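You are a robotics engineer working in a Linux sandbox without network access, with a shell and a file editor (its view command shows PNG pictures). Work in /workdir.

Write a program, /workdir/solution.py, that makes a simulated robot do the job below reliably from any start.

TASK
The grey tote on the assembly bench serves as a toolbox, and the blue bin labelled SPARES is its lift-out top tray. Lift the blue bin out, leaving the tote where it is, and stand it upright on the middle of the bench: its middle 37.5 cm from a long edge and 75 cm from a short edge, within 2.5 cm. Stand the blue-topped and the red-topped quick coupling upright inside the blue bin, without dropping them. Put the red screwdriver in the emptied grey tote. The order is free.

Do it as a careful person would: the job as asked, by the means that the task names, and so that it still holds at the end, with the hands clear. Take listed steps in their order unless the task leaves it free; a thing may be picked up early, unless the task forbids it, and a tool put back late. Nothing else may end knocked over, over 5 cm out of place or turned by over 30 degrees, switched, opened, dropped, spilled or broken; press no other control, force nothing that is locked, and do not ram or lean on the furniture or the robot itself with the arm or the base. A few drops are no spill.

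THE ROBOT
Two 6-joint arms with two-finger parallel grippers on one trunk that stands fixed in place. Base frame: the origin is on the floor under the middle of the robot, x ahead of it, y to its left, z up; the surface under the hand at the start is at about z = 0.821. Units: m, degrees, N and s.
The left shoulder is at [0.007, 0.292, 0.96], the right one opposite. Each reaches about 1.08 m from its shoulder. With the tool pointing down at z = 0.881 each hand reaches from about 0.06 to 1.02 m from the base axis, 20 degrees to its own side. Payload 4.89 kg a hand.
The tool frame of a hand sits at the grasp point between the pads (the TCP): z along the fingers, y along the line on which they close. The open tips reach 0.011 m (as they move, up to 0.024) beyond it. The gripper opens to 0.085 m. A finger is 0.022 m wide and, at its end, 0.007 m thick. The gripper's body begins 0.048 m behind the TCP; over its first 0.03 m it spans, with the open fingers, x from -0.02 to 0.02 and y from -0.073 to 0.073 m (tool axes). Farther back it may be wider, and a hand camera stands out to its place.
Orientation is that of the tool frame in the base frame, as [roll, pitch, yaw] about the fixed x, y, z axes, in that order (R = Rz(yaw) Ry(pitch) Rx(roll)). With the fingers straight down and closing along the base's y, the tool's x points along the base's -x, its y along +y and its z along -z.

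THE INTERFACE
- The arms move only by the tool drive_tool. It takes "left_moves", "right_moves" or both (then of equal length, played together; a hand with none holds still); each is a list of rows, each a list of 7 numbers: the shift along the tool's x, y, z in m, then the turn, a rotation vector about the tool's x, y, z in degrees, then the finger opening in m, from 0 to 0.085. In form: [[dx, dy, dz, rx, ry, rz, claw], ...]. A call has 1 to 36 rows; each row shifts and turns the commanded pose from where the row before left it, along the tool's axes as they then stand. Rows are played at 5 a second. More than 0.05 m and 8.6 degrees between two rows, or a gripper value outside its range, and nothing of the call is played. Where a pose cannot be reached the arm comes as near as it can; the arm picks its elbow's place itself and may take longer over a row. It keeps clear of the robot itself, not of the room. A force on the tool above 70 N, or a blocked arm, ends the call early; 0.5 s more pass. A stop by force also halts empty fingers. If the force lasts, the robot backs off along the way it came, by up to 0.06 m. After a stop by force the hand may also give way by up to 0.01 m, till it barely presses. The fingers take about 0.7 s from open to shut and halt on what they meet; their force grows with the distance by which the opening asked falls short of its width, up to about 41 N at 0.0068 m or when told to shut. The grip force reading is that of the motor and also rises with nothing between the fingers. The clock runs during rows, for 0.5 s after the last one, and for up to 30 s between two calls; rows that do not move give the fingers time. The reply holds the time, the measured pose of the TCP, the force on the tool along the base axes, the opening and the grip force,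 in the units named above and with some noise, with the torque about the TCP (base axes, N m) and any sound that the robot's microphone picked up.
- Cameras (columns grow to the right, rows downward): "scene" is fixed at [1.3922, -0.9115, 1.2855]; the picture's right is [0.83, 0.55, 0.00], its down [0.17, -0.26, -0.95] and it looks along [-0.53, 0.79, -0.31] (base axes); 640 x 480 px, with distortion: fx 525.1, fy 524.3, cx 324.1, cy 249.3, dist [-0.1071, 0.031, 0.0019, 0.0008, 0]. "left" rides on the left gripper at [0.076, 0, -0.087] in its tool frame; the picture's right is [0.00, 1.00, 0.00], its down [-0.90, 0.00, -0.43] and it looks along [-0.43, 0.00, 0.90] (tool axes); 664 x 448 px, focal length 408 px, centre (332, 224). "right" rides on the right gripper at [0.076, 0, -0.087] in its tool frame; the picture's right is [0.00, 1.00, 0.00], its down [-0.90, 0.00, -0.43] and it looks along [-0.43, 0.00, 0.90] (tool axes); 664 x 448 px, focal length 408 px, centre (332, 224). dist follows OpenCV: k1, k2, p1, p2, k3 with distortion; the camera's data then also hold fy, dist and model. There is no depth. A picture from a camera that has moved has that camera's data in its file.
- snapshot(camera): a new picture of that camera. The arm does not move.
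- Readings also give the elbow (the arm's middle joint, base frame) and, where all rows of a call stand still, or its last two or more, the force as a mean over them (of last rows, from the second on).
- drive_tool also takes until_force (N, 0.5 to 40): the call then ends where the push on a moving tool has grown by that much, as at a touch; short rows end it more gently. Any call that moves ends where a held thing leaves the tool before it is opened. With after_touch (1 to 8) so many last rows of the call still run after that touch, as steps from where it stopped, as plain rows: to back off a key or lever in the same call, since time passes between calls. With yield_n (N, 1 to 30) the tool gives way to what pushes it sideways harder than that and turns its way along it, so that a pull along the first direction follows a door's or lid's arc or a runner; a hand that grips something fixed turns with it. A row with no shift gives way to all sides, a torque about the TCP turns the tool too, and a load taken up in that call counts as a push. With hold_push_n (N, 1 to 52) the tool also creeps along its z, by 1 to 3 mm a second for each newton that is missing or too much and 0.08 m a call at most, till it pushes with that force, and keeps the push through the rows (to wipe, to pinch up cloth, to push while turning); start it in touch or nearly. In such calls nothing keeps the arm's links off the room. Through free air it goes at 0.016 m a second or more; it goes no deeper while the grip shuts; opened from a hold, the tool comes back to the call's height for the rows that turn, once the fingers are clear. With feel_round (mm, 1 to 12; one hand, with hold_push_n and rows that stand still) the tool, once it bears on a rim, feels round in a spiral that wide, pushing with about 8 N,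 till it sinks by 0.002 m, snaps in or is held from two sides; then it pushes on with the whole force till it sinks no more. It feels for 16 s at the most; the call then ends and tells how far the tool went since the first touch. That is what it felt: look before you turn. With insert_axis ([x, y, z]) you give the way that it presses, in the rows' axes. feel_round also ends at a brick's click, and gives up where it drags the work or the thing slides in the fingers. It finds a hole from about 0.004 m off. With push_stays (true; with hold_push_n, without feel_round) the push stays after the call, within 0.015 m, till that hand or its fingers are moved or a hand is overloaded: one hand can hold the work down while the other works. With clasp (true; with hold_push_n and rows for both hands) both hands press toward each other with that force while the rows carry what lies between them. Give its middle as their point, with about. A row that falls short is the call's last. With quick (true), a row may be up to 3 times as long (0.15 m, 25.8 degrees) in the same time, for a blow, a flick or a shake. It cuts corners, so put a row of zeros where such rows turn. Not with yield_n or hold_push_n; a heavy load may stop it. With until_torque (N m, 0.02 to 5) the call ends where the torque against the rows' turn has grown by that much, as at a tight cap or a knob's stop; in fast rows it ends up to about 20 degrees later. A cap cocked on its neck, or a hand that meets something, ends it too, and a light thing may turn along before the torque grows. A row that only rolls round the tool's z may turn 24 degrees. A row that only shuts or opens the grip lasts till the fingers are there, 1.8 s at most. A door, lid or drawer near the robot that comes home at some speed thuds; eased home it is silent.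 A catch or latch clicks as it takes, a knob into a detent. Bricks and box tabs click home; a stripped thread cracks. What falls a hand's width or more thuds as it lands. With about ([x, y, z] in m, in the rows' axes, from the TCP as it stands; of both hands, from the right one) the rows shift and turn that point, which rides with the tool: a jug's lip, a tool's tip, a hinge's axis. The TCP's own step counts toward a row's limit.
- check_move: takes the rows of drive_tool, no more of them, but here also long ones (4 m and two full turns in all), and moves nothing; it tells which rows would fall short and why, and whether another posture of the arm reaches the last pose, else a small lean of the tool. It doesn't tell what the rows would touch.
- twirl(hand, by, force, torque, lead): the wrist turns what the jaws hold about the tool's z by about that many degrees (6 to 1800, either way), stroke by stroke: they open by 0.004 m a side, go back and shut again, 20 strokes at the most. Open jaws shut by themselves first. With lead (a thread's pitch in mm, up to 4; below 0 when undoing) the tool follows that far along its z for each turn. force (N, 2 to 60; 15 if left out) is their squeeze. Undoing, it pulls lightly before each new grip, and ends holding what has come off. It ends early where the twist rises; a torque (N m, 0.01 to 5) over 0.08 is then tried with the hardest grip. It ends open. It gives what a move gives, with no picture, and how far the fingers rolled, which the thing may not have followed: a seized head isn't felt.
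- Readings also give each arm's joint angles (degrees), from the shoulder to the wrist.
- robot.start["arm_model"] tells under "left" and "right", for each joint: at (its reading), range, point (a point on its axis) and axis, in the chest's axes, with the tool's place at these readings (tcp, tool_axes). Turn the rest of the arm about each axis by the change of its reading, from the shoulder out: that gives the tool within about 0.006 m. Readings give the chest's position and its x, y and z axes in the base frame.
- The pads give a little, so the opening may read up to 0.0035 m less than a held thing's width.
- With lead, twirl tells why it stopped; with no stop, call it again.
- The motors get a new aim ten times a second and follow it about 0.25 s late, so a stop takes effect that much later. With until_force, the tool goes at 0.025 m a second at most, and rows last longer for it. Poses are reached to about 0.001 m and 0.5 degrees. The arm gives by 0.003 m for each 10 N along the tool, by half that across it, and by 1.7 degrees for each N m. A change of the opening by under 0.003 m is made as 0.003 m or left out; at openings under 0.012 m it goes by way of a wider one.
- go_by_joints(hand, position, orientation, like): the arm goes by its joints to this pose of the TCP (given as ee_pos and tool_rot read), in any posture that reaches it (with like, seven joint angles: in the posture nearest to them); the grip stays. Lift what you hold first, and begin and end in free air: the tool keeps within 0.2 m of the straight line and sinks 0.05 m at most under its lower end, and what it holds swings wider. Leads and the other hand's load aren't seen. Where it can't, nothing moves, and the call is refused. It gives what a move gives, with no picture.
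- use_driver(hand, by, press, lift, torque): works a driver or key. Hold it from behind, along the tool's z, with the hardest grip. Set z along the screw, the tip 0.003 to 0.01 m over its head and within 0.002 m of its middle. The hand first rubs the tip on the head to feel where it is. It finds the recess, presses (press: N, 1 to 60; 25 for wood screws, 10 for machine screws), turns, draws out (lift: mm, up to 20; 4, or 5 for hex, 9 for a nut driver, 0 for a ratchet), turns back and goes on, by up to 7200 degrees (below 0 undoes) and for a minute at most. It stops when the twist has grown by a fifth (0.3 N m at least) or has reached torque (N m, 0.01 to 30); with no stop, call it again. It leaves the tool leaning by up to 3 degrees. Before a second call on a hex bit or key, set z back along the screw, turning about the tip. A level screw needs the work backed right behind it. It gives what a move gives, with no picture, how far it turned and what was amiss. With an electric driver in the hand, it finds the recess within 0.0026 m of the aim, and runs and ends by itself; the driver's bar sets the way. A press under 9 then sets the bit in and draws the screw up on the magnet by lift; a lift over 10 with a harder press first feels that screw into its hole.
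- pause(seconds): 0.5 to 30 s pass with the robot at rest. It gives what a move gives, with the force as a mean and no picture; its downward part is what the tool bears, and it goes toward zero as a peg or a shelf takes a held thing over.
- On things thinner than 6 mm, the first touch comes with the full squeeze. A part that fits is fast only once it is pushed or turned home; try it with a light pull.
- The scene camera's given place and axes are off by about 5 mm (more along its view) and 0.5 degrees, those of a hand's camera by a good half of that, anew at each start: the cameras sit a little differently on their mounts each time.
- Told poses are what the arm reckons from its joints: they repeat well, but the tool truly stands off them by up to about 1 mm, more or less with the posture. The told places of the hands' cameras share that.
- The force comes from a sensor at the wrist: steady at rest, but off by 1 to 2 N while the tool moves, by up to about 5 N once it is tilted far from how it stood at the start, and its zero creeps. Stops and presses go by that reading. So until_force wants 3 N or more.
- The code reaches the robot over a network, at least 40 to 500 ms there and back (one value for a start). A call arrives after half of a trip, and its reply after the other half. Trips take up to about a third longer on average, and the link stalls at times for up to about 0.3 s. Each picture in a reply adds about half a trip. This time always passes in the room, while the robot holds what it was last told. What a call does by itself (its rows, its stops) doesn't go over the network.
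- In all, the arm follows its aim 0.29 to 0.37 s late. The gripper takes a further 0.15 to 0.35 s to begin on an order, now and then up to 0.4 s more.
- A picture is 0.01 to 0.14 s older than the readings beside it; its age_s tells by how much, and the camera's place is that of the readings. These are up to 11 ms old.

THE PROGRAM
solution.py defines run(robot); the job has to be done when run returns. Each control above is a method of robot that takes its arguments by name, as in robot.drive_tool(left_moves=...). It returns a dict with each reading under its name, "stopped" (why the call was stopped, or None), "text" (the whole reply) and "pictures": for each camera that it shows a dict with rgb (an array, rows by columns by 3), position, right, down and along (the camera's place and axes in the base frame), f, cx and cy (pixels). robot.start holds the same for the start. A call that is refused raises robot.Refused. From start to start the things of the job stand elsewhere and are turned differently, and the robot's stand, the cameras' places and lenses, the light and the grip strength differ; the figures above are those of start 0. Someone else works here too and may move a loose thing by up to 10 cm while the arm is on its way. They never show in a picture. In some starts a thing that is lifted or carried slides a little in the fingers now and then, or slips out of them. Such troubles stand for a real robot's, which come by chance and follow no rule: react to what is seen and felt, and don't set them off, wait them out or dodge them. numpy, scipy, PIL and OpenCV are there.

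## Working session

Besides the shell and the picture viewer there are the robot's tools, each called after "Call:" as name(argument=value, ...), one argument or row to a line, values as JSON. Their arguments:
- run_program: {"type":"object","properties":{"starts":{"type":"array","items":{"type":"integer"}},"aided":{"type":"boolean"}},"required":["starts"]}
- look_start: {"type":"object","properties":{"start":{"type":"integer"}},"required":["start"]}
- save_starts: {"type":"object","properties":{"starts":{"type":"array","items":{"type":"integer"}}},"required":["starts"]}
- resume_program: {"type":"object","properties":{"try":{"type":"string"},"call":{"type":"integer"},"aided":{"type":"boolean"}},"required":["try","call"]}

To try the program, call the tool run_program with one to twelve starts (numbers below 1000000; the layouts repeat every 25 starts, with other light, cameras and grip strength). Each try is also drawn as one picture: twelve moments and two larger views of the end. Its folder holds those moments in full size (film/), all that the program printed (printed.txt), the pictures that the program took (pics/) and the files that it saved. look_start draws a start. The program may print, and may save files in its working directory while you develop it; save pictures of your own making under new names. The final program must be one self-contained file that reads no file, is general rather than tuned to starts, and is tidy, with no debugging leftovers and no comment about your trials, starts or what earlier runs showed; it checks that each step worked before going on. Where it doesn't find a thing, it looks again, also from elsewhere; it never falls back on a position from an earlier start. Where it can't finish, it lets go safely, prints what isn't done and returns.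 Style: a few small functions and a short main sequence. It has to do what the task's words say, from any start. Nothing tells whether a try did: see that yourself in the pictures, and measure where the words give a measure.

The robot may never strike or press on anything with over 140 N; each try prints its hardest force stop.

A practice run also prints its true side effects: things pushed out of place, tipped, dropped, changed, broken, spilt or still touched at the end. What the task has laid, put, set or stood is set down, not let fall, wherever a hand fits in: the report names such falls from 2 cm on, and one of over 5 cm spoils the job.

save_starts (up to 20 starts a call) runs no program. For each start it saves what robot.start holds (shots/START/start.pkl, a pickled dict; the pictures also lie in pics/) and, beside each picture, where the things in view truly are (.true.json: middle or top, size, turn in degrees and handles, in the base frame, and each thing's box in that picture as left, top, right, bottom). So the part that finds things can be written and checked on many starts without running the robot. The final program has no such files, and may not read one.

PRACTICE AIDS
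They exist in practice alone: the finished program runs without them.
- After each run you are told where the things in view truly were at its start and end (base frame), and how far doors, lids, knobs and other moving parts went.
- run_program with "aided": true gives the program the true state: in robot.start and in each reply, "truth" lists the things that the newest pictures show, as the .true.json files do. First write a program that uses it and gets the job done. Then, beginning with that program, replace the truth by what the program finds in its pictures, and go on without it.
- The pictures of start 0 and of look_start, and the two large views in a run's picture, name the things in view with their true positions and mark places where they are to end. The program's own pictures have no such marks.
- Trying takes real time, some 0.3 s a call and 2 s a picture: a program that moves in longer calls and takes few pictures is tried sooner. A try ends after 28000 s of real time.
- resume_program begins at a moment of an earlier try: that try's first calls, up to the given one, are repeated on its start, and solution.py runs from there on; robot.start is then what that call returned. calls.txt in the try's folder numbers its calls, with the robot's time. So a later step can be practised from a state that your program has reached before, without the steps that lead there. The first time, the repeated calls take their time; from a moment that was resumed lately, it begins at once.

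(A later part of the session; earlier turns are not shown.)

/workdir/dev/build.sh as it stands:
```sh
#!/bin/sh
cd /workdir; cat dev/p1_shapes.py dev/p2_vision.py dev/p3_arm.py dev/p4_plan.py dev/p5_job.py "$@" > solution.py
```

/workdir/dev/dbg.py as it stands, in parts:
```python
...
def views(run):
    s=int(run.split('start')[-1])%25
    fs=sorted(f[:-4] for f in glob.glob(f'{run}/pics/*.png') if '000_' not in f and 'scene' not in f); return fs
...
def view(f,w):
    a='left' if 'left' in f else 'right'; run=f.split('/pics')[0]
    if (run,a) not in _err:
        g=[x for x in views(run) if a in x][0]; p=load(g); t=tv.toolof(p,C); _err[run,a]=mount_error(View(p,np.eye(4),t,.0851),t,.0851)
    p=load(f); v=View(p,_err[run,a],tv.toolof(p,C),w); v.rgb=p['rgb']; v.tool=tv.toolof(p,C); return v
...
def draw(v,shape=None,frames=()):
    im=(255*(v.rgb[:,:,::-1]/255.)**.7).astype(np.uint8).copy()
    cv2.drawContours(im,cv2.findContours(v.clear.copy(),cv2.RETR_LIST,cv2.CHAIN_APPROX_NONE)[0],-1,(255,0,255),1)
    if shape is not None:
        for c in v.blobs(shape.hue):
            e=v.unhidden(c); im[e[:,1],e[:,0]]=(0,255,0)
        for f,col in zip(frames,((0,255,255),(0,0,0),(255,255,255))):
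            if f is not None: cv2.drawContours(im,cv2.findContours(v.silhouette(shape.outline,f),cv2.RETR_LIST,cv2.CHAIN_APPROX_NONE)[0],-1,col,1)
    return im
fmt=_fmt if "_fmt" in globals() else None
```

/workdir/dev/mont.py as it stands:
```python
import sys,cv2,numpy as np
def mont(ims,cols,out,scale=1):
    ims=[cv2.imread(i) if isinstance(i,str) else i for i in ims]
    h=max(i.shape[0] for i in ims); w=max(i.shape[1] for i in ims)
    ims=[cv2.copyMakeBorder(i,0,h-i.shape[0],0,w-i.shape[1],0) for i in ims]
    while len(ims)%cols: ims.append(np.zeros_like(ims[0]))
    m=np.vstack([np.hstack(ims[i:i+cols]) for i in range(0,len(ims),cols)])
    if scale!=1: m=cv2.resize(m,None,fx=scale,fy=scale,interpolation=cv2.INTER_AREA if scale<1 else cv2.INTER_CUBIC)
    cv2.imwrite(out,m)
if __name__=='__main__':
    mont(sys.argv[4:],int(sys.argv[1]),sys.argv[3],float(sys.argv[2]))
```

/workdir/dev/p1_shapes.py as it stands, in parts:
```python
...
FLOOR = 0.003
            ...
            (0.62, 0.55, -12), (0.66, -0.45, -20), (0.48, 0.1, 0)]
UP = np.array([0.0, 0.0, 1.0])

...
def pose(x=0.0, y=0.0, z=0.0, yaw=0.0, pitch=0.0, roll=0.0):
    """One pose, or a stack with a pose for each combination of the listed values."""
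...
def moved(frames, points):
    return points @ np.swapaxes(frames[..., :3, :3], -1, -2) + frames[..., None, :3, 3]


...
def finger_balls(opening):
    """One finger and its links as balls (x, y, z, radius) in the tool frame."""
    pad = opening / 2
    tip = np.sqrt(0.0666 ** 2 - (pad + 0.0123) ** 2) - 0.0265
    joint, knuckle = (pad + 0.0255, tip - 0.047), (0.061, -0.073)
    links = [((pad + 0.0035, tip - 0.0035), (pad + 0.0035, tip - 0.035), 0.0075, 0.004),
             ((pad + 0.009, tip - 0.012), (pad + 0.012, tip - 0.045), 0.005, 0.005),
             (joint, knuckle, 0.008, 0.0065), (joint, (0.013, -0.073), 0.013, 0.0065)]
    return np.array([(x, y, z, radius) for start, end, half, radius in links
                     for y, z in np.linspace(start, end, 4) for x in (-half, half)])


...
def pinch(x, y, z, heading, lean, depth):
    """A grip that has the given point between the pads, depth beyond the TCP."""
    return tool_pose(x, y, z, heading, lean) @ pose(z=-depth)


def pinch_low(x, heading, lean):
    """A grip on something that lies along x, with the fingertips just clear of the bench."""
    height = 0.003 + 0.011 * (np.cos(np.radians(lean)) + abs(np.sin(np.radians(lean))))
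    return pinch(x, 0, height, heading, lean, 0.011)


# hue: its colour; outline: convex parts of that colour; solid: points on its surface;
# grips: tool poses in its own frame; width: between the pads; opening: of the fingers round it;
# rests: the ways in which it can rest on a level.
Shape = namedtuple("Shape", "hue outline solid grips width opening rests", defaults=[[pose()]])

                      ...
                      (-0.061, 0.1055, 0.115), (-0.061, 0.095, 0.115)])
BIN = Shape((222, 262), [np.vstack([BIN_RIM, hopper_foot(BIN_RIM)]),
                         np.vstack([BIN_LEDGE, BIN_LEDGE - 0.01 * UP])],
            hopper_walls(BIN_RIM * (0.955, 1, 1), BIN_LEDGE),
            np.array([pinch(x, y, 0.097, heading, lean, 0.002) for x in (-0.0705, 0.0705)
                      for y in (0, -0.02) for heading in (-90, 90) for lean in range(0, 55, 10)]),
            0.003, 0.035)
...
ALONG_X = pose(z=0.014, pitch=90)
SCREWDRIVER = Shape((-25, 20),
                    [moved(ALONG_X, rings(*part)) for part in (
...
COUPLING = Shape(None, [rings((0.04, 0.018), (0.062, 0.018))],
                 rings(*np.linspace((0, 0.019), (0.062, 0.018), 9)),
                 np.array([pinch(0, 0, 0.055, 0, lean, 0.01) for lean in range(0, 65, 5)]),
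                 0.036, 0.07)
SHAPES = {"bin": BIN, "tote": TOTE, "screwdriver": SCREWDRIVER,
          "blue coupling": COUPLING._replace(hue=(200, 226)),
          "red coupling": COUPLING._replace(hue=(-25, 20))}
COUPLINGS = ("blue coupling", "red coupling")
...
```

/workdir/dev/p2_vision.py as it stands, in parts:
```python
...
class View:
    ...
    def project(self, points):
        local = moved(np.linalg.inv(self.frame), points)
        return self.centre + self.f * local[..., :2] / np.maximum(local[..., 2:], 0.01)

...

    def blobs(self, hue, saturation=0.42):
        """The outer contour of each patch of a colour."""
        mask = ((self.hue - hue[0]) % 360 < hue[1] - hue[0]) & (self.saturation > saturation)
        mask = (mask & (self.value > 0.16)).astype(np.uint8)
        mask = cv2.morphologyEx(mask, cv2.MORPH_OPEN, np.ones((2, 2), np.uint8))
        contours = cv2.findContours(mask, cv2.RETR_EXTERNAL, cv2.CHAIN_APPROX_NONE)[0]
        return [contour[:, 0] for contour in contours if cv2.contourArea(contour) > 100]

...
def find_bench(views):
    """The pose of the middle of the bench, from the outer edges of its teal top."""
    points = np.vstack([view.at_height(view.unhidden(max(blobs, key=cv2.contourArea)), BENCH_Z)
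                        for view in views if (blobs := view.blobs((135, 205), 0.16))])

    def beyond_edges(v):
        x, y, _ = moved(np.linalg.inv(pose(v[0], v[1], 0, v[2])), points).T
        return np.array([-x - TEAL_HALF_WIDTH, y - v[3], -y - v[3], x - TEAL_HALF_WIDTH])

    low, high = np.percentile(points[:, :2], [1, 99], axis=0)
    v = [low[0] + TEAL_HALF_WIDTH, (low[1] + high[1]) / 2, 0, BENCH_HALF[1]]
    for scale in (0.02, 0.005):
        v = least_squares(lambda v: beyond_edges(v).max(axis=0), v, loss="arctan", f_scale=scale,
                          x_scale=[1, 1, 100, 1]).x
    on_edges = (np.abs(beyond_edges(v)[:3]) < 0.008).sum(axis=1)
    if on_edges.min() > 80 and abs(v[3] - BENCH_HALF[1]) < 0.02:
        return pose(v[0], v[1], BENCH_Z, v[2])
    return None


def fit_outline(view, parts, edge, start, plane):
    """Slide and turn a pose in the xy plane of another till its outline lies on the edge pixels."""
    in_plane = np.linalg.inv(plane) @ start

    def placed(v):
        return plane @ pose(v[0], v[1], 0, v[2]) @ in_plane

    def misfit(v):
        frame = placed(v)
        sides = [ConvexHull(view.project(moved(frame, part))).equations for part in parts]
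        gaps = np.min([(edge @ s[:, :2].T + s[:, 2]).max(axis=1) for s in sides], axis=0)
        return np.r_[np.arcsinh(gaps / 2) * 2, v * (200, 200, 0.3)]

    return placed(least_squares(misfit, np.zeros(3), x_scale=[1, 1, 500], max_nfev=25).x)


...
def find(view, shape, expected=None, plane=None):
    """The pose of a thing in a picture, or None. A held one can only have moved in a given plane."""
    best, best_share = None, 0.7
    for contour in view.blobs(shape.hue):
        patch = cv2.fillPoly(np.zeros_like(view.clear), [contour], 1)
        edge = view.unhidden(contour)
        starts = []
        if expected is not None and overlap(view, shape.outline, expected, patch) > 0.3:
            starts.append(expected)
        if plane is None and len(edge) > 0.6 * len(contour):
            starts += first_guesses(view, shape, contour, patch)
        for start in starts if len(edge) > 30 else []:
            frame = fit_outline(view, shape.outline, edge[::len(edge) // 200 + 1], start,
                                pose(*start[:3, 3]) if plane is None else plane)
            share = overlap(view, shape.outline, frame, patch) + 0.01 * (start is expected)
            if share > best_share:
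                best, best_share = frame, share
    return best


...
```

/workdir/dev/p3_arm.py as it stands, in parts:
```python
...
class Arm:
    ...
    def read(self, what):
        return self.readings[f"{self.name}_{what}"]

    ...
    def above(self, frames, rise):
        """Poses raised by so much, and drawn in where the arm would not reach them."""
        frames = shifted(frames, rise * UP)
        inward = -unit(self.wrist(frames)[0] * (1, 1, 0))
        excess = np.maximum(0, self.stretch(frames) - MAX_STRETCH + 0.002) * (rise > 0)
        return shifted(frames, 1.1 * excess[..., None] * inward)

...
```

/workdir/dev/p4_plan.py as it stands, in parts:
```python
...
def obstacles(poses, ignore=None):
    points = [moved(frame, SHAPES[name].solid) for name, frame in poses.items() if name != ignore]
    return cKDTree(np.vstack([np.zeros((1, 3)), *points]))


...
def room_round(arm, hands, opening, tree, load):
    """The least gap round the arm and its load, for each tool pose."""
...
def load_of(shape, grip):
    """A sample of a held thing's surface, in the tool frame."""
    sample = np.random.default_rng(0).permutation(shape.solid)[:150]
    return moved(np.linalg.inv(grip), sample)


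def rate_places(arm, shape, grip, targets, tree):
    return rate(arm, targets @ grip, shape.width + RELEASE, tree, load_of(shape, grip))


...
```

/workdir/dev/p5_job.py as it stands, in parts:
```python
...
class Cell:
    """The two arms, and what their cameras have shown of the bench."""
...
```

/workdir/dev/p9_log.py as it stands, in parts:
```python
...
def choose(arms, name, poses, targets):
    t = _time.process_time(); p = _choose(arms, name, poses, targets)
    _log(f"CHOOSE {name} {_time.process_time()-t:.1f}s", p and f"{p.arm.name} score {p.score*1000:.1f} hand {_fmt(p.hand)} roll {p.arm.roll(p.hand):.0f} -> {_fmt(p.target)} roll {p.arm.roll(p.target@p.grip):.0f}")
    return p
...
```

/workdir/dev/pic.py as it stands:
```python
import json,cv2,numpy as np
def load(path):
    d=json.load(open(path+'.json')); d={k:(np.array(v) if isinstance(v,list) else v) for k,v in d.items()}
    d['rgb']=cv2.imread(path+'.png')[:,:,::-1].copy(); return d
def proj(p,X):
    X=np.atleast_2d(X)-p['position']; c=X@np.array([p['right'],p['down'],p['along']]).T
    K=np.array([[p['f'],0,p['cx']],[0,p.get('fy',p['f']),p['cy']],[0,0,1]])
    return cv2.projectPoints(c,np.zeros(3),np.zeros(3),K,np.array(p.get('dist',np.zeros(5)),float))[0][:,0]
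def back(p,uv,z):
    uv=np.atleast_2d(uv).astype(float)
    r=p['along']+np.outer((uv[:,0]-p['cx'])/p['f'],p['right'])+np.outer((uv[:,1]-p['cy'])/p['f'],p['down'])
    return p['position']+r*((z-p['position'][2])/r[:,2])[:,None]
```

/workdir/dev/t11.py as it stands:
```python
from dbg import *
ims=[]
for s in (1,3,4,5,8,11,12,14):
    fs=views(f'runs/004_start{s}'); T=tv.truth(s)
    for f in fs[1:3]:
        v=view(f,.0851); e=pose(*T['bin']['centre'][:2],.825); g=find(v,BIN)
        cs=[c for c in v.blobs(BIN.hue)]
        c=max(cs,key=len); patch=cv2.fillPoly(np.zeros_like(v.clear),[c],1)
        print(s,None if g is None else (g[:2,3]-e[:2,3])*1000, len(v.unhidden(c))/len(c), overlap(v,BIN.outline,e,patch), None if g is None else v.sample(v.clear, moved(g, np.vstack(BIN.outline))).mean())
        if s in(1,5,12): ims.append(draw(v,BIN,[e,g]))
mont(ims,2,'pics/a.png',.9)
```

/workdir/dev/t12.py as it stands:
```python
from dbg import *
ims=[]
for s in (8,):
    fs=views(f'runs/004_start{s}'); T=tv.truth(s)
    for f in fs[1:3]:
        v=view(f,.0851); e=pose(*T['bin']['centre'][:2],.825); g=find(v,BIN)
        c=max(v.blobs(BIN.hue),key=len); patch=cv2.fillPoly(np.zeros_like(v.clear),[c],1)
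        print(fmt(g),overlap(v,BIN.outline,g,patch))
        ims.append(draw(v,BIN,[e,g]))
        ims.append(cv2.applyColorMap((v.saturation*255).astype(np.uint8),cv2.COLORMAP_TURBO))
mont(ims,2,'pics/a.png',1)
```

View /workdir/pics/a.png

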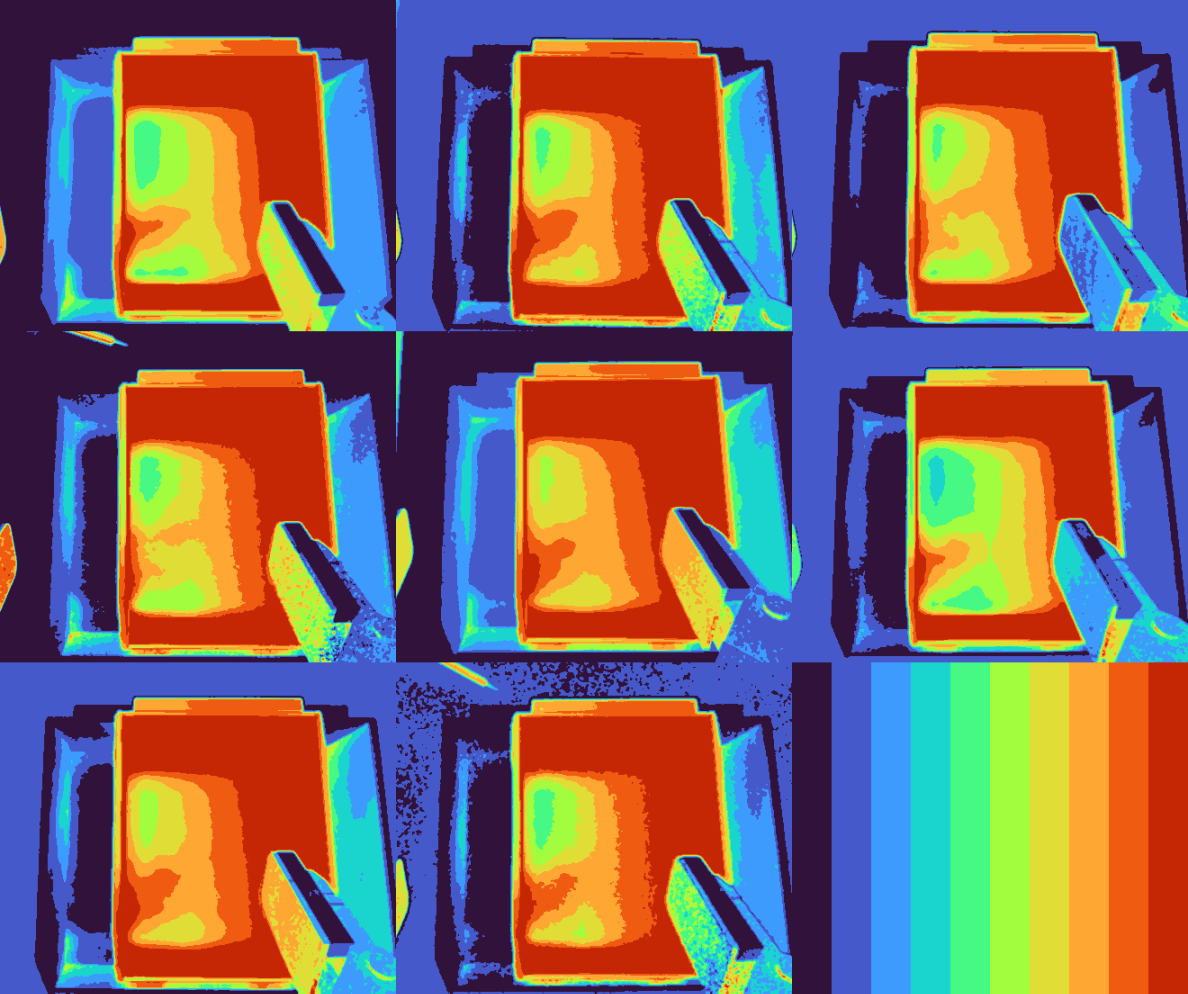

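```bash
cd /workdir && python3 - <<'E'
s=open('dev/p2_vision.py').read()
s=s.replace('''    def blobs(self, hue, saturation=0.42):
        """The outer contour of each patch of a colour."""
        mask = ((self.hue - hue[0]) % 360 < hue[1] - hue[0]) & (self.saturation > saturation)
''','''    def blobs(self, colour):
        """The outer contour of each patch of a colour."""
        low, high, saturation = colour
        mask = ((self.hue - low) % 360 < high - low) & (self.saturation > saturation)
''')
s=s.replace("view.blobs((135, 205), 0.16)","view.blobs(TEAL)").replace("shape.hue","shape.colour")
s=s.replace('''    def misfit(v):
        frame = placed(v)''','''    def misfit(v, slack):
        frame = placed(v)''').replace("np.arcsinh(gaps / 2) * 2,","np.arcsinh(gaps / slack) * slack,")
s=s.replace('''    return placed(least_squares(misfit, np.zeros(3), x_scale=[1, 1, 500], max_nfev=25).x)
''','''    v = np.zeros(3)
    for slack in slacks:
        v = least_squares(misfit, v, args=[slack], x_scale=[1, 1, 500], max_nfev=25).x
    return placed(v)
''').replace("def fit_outline(view, parts, edge, start, plane):","def fit_outline(view, parts, edge, start, plane, slacks):")
s=s.replace("pose(*start[:3, 3]) if plane is None else plane)","pose(*start[:3, 3]) if plane is None else plane,\n                                [2] if start is expected else [20, 2])")
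open('dev/p2_vision.py','w').write(s)
s=open('dev/p1_shapes.py').read()
s=s.replace("UP = np.array","# Colours: lowest hue, highest hue, least saturation.\nTEAL, BIN_BLUE = (135, 205, 0.16), (222, 262, 0.5)\nRED, CAP_BLUE = (-25, 20, 0.42), (200, 226, 0.42)\nUP = np.array")
s=s.replace("Shape((222, 262),","Shape(BIN_BLUE,").replace("Shape((-25, 20),","Shape(RED,").replace("hue=(200, 226)","colour=CAP_BLUE").replace("hue=(-25, 20)","colour=RED").replace('"hue outline','"colour outline').replace("# hue: its colour; outline: convex parts of that colour;","# outline: the convex parts that have its colour;")
open('dev/p1_shapes.py','w').write(s)
E
sed -i 's/\.hue)/.colour)/' dev/dbg.py dev/t11.py dev/t12.py; dev/build.sh dev/p9_log.py && python3 dev/t11.py --offline
```

```text
1 [ 2.9 -1.1] 1.0 0.9605602856358143 1.0
1 [-0.2 -2. ] 0.7778738115816768 0.9617353812988413 0.8
3 [ 6.3 -0.8] 1.0 0.9530054644808743 1.0
3 [ 1.2 -2. ] 0.7774869109947644 0.964418707397122 0.8
4 [3.1 0.3] 0.8038379530916845 0.9618641410023208 0.75
4 [ 0.1 -1.1] 0.7867711053089643 0.9811066753319098 0.8
5 [5.1 2.5] 0.7309941520467836 0.9627763967028654 0.45
5 [ 2.1 -2.6] 0.7794376098418277 0.9532024744604826 0.85
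8 [6.1 0.2] 0.7350746268656716 0.9468987059348505 0.7
8 [ 1.6 -0.1] 0.7688356164383562 0.9553640359860719 0.85
11 [3.8 4. ] 0.7689161554192229 0.9531633616619453 0.5
11 [ 1.  -0.9] 0.7961165048543689 0.9777616470898772 0.8
12 [ 4.2 -0.3] 1.0 0.9600561373205225 1.0
12 [ 1.2 -1.8] 0.7671232876712328 0.9662725031980282 0.8
14 [ 2.1 -1.4] 1.0 0.9447643540001118 1.0
14 [-0.  -1.6] 0.7903657448706513 0.9724063871509945 0.8
```

Call:
run_program(
  starts=[0],
)

```text
start 0: the program crashed; ended at 19 s after 13 calls; force stops 0; side effects: none; picture: runs/008_start0/film.png
truly, at the start (base frame, m): picking bin middle [0.875, -0.367, 0.882], turned 0.0 degrees; left assembly bench top [0.925, 0.0, 0.822], turned 0.0 degrees; quick coupling middle [0.665, 0.288, 0.853], turned -77.0 degrees; quick coupling middle [0.777, 0.331, 0.853], turned -61.0 degrees; insulated screwdriver middle [0.732, 0.073, 0.836], turned -5.0 degrees; picking bin middle [0.875, -0.371, 0.867], turned 0.0 degrees
truly, at the end (base frame, m): picking bin middle [0.875, -0.367, 0.882], turned 0.0 degrees; left assembly bench top [0.925, 0.0, 0.822], turned 0.0 degrees; quick coupling middle [0.665, 0.288, 0.853], turned -77.0 degrees; spares bin in trolley slot 12 top [0.875, -0.368, 0.828], turned 0.0 degrees; quick coupling middle [0.777, 0.331, 0.853], turned -61.0 degrees; insulated screwdriver middle [0.732, 0.073, 0.836], turned -5.0 degrees; kit 4417 bin top [0.875, -0.372, 0.825], turned 0.0 degrees; picking bin middle [0.875, -0.371, 0.867], turned 0.0 degrees
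Traceback (most recent call last):
  File "solution.py", line 733, in run
    lift_bin_out(cell)
    ~~~~~~~~~~~~^^^^^^
  File "solution.py", line 712, in lift_bin_out
    move(cell, "bin", [cell.right], lambda: loading_place(cell) @ pose(yaw=[0, -15]))
    ~~~~^^^^^^^^^^^^^^^^^^^^^^^^^^^^^^^^^^^^^^^^^^^^^^^^^^^^^^^^^^^^^^^^^^^^^^^^^^^^^
  File "solution.py", line 699, in move
    put(cell, pick(cell, name, arms, targets), targets)
              ~~~~^^^^^^^^^^^^^^^^^^^^^^^^^^^
  File "solution.py", line 651, in pick
    cell.confirm(arm, name, 0.007)
    ~~~~~~~~~~~~^^^^^^^^^^^^^^^^^^
  File "solution.py", line 611, in confirm
    raise Trouble(f"the {name} has moved")
<run_path>.Trouble: the bin has moved
```

```bash
cd /workdir && cat runs/008_start0/log.txt; ls runs/008_start0/pics; cat > dev/t9.py <<'E'
from dbg import *
fs=views('runs/008_start0'); ims=[]
for f,w in zip(fs[-3:],(.0851,.0352,.0352)):
    v=view(f,w); e=pose(.875,-.3675,.825); ims.append(draw(v,BIN,[e,find(v,BIN,e)]))
mont(ims,3,'pics/a.png',.8)
E
python3 dev/t9.py --offline
```

```text
  t2.0 r rows6 [ 419.9 -499.4 1250.3] rpy[179.9   0.3 180. ] w85.1 F[ 0.2 -0.5 -0.1]   
  t4.3 l rows8 [ 579.5  420.8 1300.1] rpy[-179.8    0.  -180. ] w85.1 F[ 0.4  0.1 -1.4]   
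BENCH None
  t6.4 l rows5 [ 419.7  499.9 1250. ] rpy[-180.     0.1 -180. ] w85.1 F[-0.1 -0.6  0.2]   
  t8.2 r rows5 [ 580.6 -360.  1297.9] rpy[-179.8   -0.6  179.9] w85.1 F[ 0.2 -0.5  0.1]   
BENCH [926.5   2.2 822. ] rpy[0.  0.  0.2]
  LOOK(None) 0.3s blue coupling [664.5 289.1 822. ] 1; red coupling [776.2 332.3 822. ] 0; screwdriver [731.5  75.5 822. ] -5
  LOOK(None) 0.2s bin [ 884.1 -371.1  825. ] -0; screwdriver [738.8  72.4 822. ] -4
CHOOSE bin 0.2s right score 34.2 hand [ 813.4 -391.2  923.9] rpy[180.  -20.   89.6] roll -75 -> [926.5   2.2 822. ] rpy[  0.    0.  -14.8] roll -121
  t12.1 r rows12 [ 814.5 -391.1 1065.3] rpy[179.8 -19.8  89.6] w85.1 F[ 0.3 -0.3 -0.1]   
  LOOK(bin) 0.2s bin [ 874.9 -369.7  825. ] -0
CHOOSE bin 0.2s right score 31.7 hand [ 804.2 -389.6  924. ] rpy[180.  -10.   89.6] roll -79 -> [926.5   2.2 822. ] rpy[  0.    0.  -14.8] roll -122
  t14.4 r rows2 [ 804.5 -389.5 1064.4] rpy[-180.   -10.6   89.5] w35.2 F[ 0.3 -0.2  0.5]   
  t15.8 r rows3 [ 804.4 -389.8  973.8] rpy[-179.9   -9.6   90.1] w35.2 F[ 0.5 -1.1  0.7]   
  LOOK(bin) 0.0s bin [ 875.  -365.4  825. ] -0
  t18.7 r rows2 [ 804.1 -385.6  924. ] rpy[179.9 -10.3  89.6] w35.2 F[ 0.  -0.7  1.5] {'until_force': 8}  
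  LOOK(bin) 0.0s bin [ 875.1 -340.2  822. ] -0
000_left.json
000_left.png
000_right.json
000_right.png
000_scene.json
000_scene.png
003_left.json
003_left.png
007_right.json
007_right.png
010_right.json
010_right.png
013_right.json
013_right.png
016_right.json
016_right.png
```

View /workdir/pics/a.png

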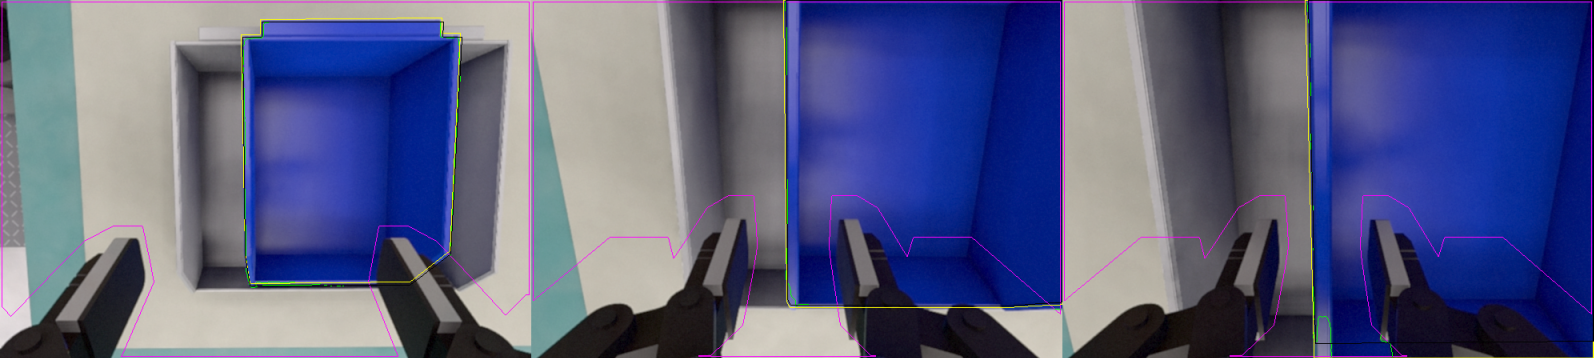

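```bash
cd /workdir && python3 - <<'E'
s=open('dev/p2_vision.py').read()
s=s.replace("def fit_outline(view, parts, edge, start, plane, slacks):","def fit_outline(view, parts, edge, start, plane, trusted):")
s=s.replace("v * (200, 200, 0.3)]","v * (1, 1, 0.0015) * (2000 if trusted else 200)]")
s=s.replace("    for slack in slacks:","    for slack in [2] if trusted else [20, 2]:")
s=s.replace("plane,\n                                [2] if start is expected else [20, 2])","plane, start is expected)")
open('dev/p2_vision.py','w').write(s)
E
dev/build.sh dev/p9_log.py; cat > dev/t9.py <<'E'
from dbg import *
fs=views('runs/008_start0'); ims=[]
for f,w in zip(fs[-3:],(.0851,.0352,.0352)):
    v=view(f,w); e=pose(.875,-.3675,.825); print(fmt(find(v,BIN,e)), fmt(find(v,BIN,e@pose(.009,-.004))))
E
python3 dev/t9.py --offline
```

```text
[ 875.5 -369.6  825. ] rpy[ 0.   0.  -0.3] [ 875.7 -369.7  825. ] rpy[ 0.   0.  -0.3]
[ 875.5 -366.   825. ] rpy[ 0.   0.  -0.2] [ 875.6 -366.5  825. ] rpy[ 0.   0.  -0.3]
[ 875.6 -366.3  825. ] rpy[ 0.   0.  -0.1] [ 875.6 -370.9  825. ] rpy[ 0.  0. -0.]
```

Call:
run_program(
  starts=[0],
)

```text
start 0: the program crashed; ended at 44 s after 27 calls; force stops 0; side effects: none; picture: runs/009_start0/film.png
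truly, at the start (base frame, m): picking bin middle [0.875, -0.367, 0.882], turned 0.0 degrees; left assembly bench top [0.925, 0.0, 0.822], turned 0.0 degrees; quick coupling middle [0.665, 0.288, 0.853], turned -77.0 degrees; quick coupling middle [0.777, 0.331, 0.853], turned -61.0 degrees; insulated screwdriver middle [0.732, 0.073, 0.836], turned -5.0 degrees; picking bin middle [0.875, -0.371, 0.867], turned 0.0 degrees
truly, at the end (base frame, m): picking bin middle [0.928, 0.001, 0.879], turned -15.0 degrees; left assembly bench top [0.925, 0.0, 0.822], turned 0.0 degrees; quick coupling middle [0.665, 0.288, 0.853], turned -77.0 degrees; spares bin in trolley slot 12 top [0.927, 0.0, 0.825], turned -15.0 degrees; quick coupling middle [0.777, 0.331, 0.853], turned -61.0 degrees; insulated screwdriver middle [0.732, 0.073, 0.836], turned -5.0 degrees; kit 4417 bin top [0.875, -0.372, 0.825], turned 0.0 degrees; picking bin middle [0.875, -0.371, 0.867], turned 0.0 degrees
Traceback (most recent call last):
  File "solution.py", line 733, in run
    stow_screwdriver(cell)
    ~~~~~~~~~~~~~~~~^^^^^^
  File "solution.py", line 717, in stow_screwdriver
    move(cell, "screwdriver", [cell.right], in_tote)
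    ~~~~^^^^^^^^^^^^^^^^^^^^^^^^^^^^^^^^^^^^^^^^^^^^
  File "solution.py", line 698, in move
    put(cell, pick(cell, name, arms, targets), targets)
              ~~~~^^^^^^^^^^^^^^^^^^^^^^^^^^^
  File "solution.py", line 641, in pick
    raise Trouble(f"no way to move the {name}")
<run_path>.Trouble: no way to move the screwdriver
```

```bash
cd /workdir && tail -n +12 runs/009_start0/log.txt; python3 dev/mont.py 3 0.6 pics/a.png $(ls runs/009_start0/pics/*.png | tail -n 6)
```

```text
CHOOSE bin 0.2s right score 31.5 hand [ 804.5 -390.3  924. ] rpy[180.  -10.   89.7] roll -79 -> [926.8   2.5 822. ] rpy[  0.    0.  -14.8] roll -122
  t14.6 r rows2 [ 804.2 -390.5 1064. ] rpy[179.5  -9.9  89.5] w35.2 F[ 0.7 -0.3  0.6]   
  t16.0 r rows3 [ 804.5 -389.8  973.6] rpy[-179.7  -10.1   89.9] w35.2 F[ 0.4 -1.   0.5]   
  LOOK(bin) 0.0s bin [ 875.5 -366.4  825. ] -0
  t18.9 r rows2 [ 804.3 -386.3  924.2] rpy[-179.8  -10.1   89.9] w35.2 F[ 0.4 -0.7  0.4] {'until_force': 8}  
  LOOK(bin) 0.0s bin [ 875.2 -364.6  825. ] -0
  t21.0 r rows3 [ 804.2 -386.3  924.1] rpy[-179.8  -10.1   89.5] w3.0 F[0.1 0.  0.6]   
  t23.6 r rows9 [ 803.3 -386.3 1063.4] rpy[-179.5  -10.    89.4] w3.0 F[ 0.3 -0.7 -1.9]   
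  LOOK(bin) 0.0s 
  INHAND bin shift [-1.4 -0.   6. ] turn [ 0.  -2.7  0. ]
  t27.1 r rows13 [ 829.1   -6.3 1060. ] rpy[179.5 -10.4  75.8] w3.0 F[ 0.3 -0.2 -1.5]   
  LOOK(bin) 0.1s screwdriver [731.5  71.5 822. ] -5
  INHAND bin shift [-1.   0.   4.5] turn [ 0.  -2.1  0. ]
  t28.5 r rows1 [ 829.3   -5.8 1061.3] rpy[179.9  -9.5  75.3] w3.0 F[-0.3 -1.  -1.1]   
  t34.6 r rows5 [854.1   1.1 933. ] rpy[-179.8  -10.3   74.7] w3.0 F[ 0.3 -0.5 -1.7] {'until_force': 8}  
  LOOK(bin) 0.1s 
  INHAND bin shift [-2.4  0.   4. ] turn [ 0.  -2.3  0. ]
  t36.9 r rows9 [854.7   1.3 921.3] rpy[179.9 -10.3  74.8] w3.0 F[-0.2 -1.  -1. ] {'until_force': 4} stopped in row 7 (right hand): the force on the tool changed by as much as was asked; the commanded pose now lies on the row's line, as far along as the tool got 
  t38.6 r rows3 [854.7   1.1 920.7] rpy[-180.   -10.3   74.8] w16.6 F[-0.1 -1.1  0.2]   
  t40.4 r rows5 [854.8   1.3 970.5] rpy[179.9 -10.3  74.8] w16.6 F[ 0.4 -0.4  0. ]   
  t41.7 r rows3 [ 831.    -6.  1061.4] rpy[-179.7   -9.9   75.2] w16.6 F[ 0.  -0.5 -0.4]   
  t43.9 r rows3 [ 830.9   -6.1 1061.4] rpy[-179.6   -9.9   75.2] w85.1 F[-0.1 -0.8 -0.3]   
  LOOK(bin) 0.3s bin [925.6   2.1 822. ] -15; screwdriver [731.2  71.6 822. ] -5
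CHOOSE screwdriver 0.1s None
```

View /workdir/pics/a.png

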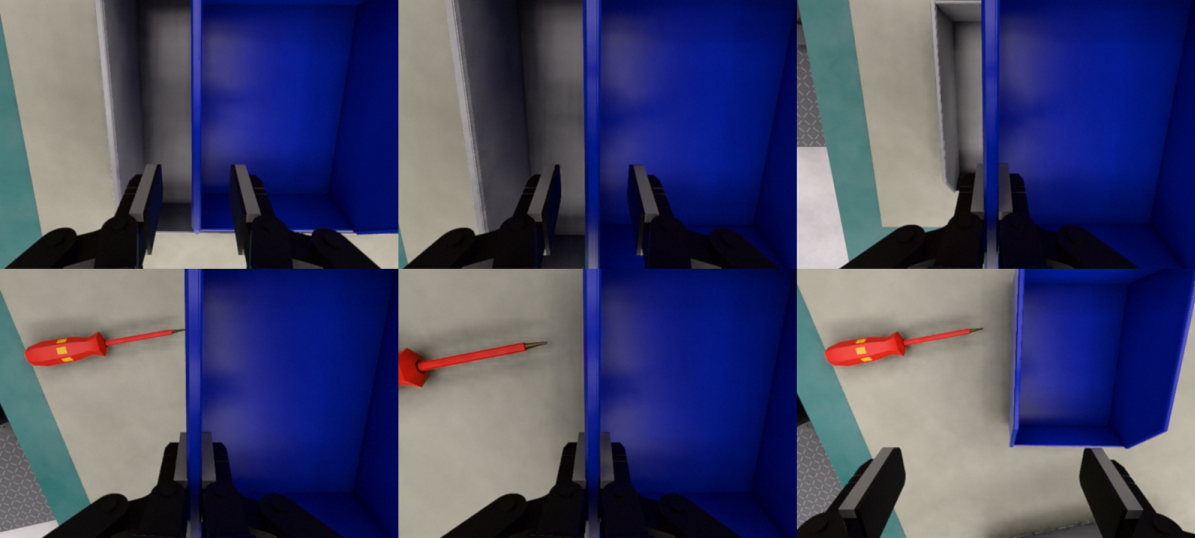

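View /workdir/runs/009_start0/film.png

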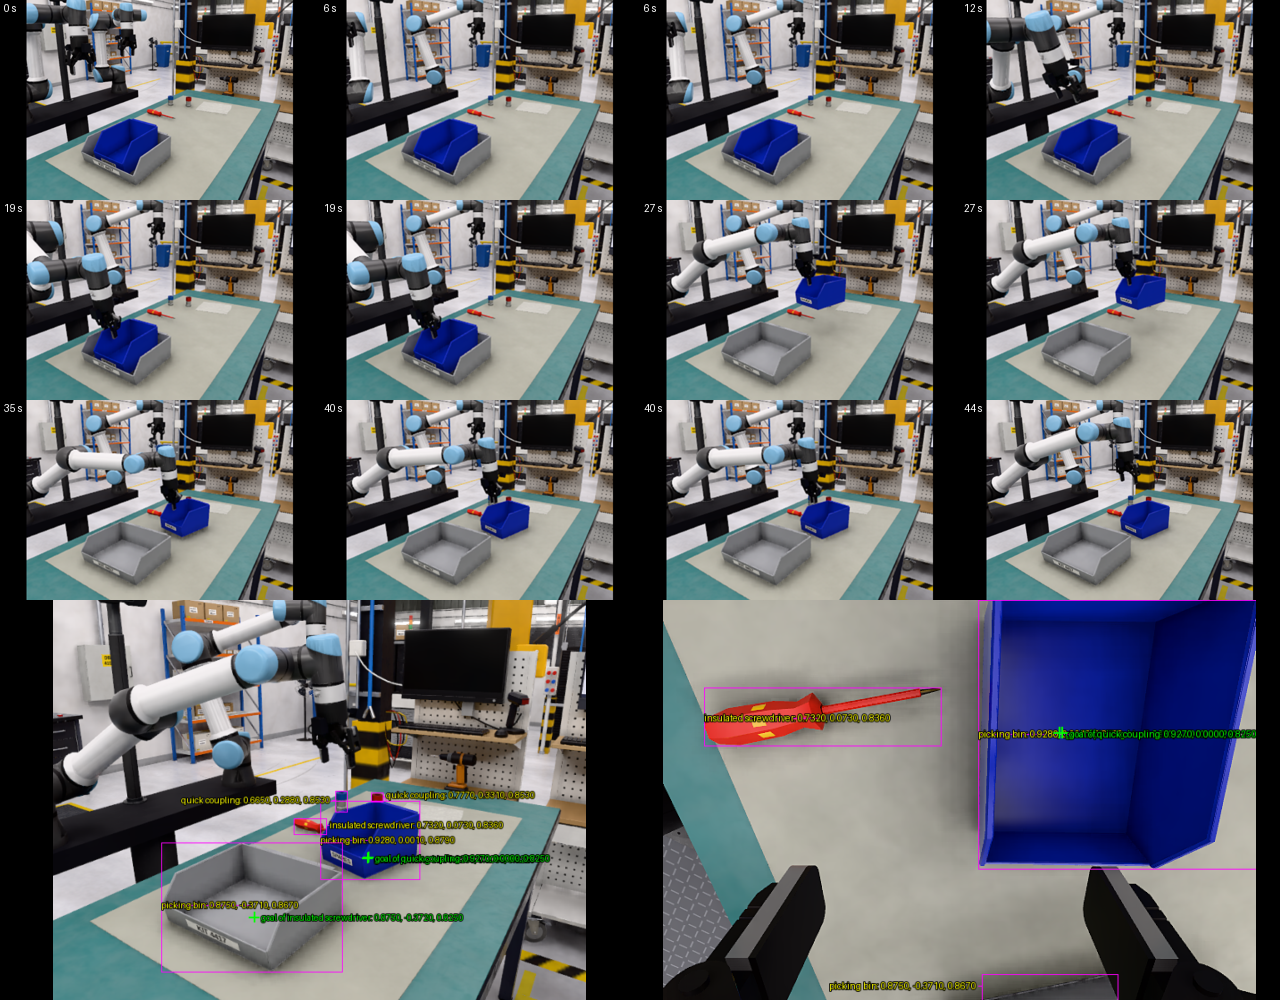

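```bash
cd /workdir && python3 - <<'E'
s=open('dev/p1_shapes.py').read()
s=s.replace("tip = np.sqrt(0.0666 ** 2 - (pad + 0.0123) ** 2) - 0.0265","tip = np.sqrt(0.057 ** 2 - (pad - 0.0055) ** 2) - 0.0325")
s=s.replace("return pinch(x, 0, height, heading, lean, 0.011)","return pinch(x, 0, height, heading, lean, 0.013)")
open('dev/p1_shapes.py','w').write(s)
E
dev/build.sh dev/p9_log.py; cat > dev/t9.py <<'E'
from dbg import *
fs=views('runs/009_start0'); ims=[]
for f,w in zip([fs[-1],fs[-6],fs[-3]],(.0851,.0352,.003)):
    v=view(f,w); im=draw(v); b=finger_balls(w)
    loc=moved(np.linalg.inv(v.frame)@v.tool,b[:,:3])
    for p,l,r in zip(v.project(moved(v.tool,b[:,:3])),loc,b[:,3]): cv2.circle(im,tuple(map(int,p)),int(v.f*r/l[2]),(0,255,255),1)
    ims.append(im[200:])
mont(ims,1,'pics/a.png',1.3)
E
python3 dev/t9.py --offline
cat > dev/t14.py <<'E'
from dbg import *
class R: pass
r=R(); r.start=pickle.load(open(f'shots/0/start.pkl','rb')); c=Cell(r)
c.poses={'bin':pose(.9256,.002,.822,-15),'screwdriver':pose(.731,.072,.822,-5),'tote':pose(.875,-.372,.822),'blue coupling':pose(.665,.288,.822),'red coupling':pose(.777,.331,.822)}
choose([c.right],'screwdriver',c.poses,c.poses["tote"] @ pose(0, [-0.01, 0.01], FLOOR, [0, 180, 15, 195, -15, 165]))
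E
python3 dev/t14.py --offline
```

```text
CHOOSE screwdriver 0.1s right score 35.5 hand [681.2  76.4 849. ] rpy[180.   0.  -5.] roll 146 -> [ 875. -362.  825.] rpy[  0.   0. -15.] roll 170
```

View /workdir/pics/a.png

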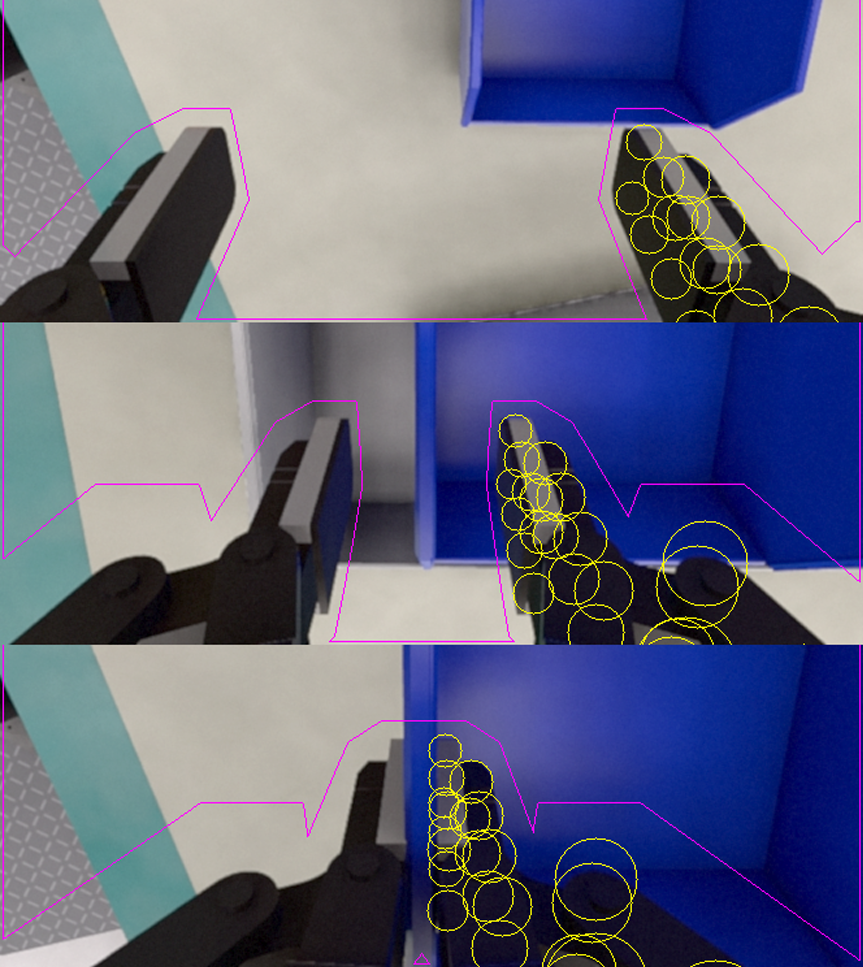

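```bash
cd /workdir && cat > dev/study.py <<'E'
from dbg import *
import time
from multiprocessing import Pool
class R: pass
r=R(); r.start=pickle.load(open(f'shots/0/start.pkl','rb')); c=Cell(r)
def best(arm,poses,ys):
    T=poses['bin']@pose(np.arange(-.04,.041,.01),ys,FLOOR,range(0,360,10)); tree=obstacles(poses); b=(-np.inf,None,None)
    for i,g in enumerate(COUPLING.grips):
        s=rate_places(arm,COUPLING,g,T,tree)
        if s.max()>b[0]: b=(s.max(),T[s.argmax()],i)
    return b
def job(a):
    mx,my,yaw=a; poses={'bin':pose(mx,my,.822,yaw),'tote':pose(.88,my-.3,.822)}; out=[]
    for k,ys in enumerate((np.arange(.005,.07,.01),np.arange(-.065,.07,.01))):
        s,T,i=best(c.left,poses,ys)
        if T is None: out.append('   --       '); break
        gap=min(room_round(c.left,c.left.above((T@COUPLING.grips[i])[None],h),.05,obstacles(poses),load_of(COUPLING,COUPLING.grips[i]))[0] for h in (0,.02,.05))
        l=(np.linalg.inv(poses['bin'])@T)[:2,3]*1000
        out.append(f'gap{gap*1000:3.0f} l{i*5:2d} ({l[0]:3.0f},{l[1]:3.0f})'); poses[COUPLINGS[k]]=T
    return f'{mx} {my} yaw{yaw:5d} '+' | '.join(out)
t=time.time()
with Pool() as p: print('\n'.join(p.map(job,[(mx,my,yaw) for mx,my in((.925,0),(.975,.1),(.975,0)) for yaw in (0,-15,-30,-45,-60,-75,-90,-105,-120)])))
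print(time.time()-t)
E
nproc; python3 dev/study.py --offline
```

```text
2
0.925 0 yaw    0 gap 18 l15 (-10,  5) | gap 14 l25 ( 20,-45)
0.925 0 yaw  -15 gap 18 l15 (-10, 15) | gap 14 l25 ( 30,-25)
0.925 0 yaw  -30 gap 18 l15 (-10,  5) | gap 14 l25 ( 30,-35)
0.925 0 yaw  -45 gap 18 l15 (-10,  5) | gap 17 l20 ( 30,-45)
0.925 0 yaw  -60 gap 18 l20 ( 20,  5) | gap 16 l10 (-20,-45)
0.925 0 yaw  -75 gap 18 l20 ( 20,  5) | gap 18 l 5 (-20,-45)
0.925 0 yaw  -90 gap 18 l20 ( 20,  5) | gap 17 l15 ( 10,-55)
0.925 0 yaw -105 gap 14 l25 ( 20,  5) | gap 17 l15 ( 10,-55)
0.925 0 yaw -120 gap 14 l25 (-20,  5) | gap 17 l15 (-10,-55)
0.975 0.1 yaw    0 gap 18 l15 (-10,  5) | gap 13 l25 ( 20,-45)
0.975 0.1 yaw  -15 gap 18 l15 (-10,  5) | gap 14 l25 ( 30,-45)
0.975 0.1 yaw  -30 gap 18 l15 (-10,  5) | gap 14 l25 ( 30,-45)
0.975 0.1 yaw  -45 gap 18 l15 (-10,  5) | gap 14 l25 ( 30,-45)
0.975 0.1 yaw  -60 gap 18 l20 ( 20,  5) | gap 16 l10 (-20,-45)
0.975 0.1 yaw  -75 gap 14 l25 ( 20,  5) | gap 17 l15 ( 10,-55)
0.975 0.1 yaw  -90 gap 14 l25 ( 20,  5) | gap 17 l15 ( 10,-55)
0.975 0.1 yaw -105 gap 14 l25 ( 20,  5) | gap 17 l15 ( 10,-55)
0.975 0.1 yaw -120 gap 14 l25 (-20,  5) | gap 17 l15 (-10,-55)
0.975 0 yaw    0 gap 11 l25 (-10, 15) | gap  6 l45 ( 30,-15)
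0.975 0 yaw  -15 gap  8 l25 (-10, 25) | gap  8 l25 (-10,-55)
0.975 0 yaw  -30 gap 11 l25 (-10,  5) | gap 12 l40 ( 30,-55)
0.975 0 yaw  -45 gap 11 l25 (-10,  5) | gap 11 l30 ( 20,-55)
0.975 0 yaw  -60 gap  5 l35 ( 20,  5) | gap 14 l25 ( 20,-55)
0.975 0 yaw  -75 gap 10 l30 ( 20,  5) | gap 14 l20 ( 10,-55)
0.975 0 yaw  -90 gap 10 l30 ( 20,  5) | gap 17 l15 ( 10,-55)
0.975 0 yaw -105 gap  6 l30 ( 10,  5) | gap 15 l15 ( 10,-55)
0.975 0 yaw -120 gap  7 l30 (  0,  5) | gap 14 l35 (  0,-55)
72.75940608978271
```

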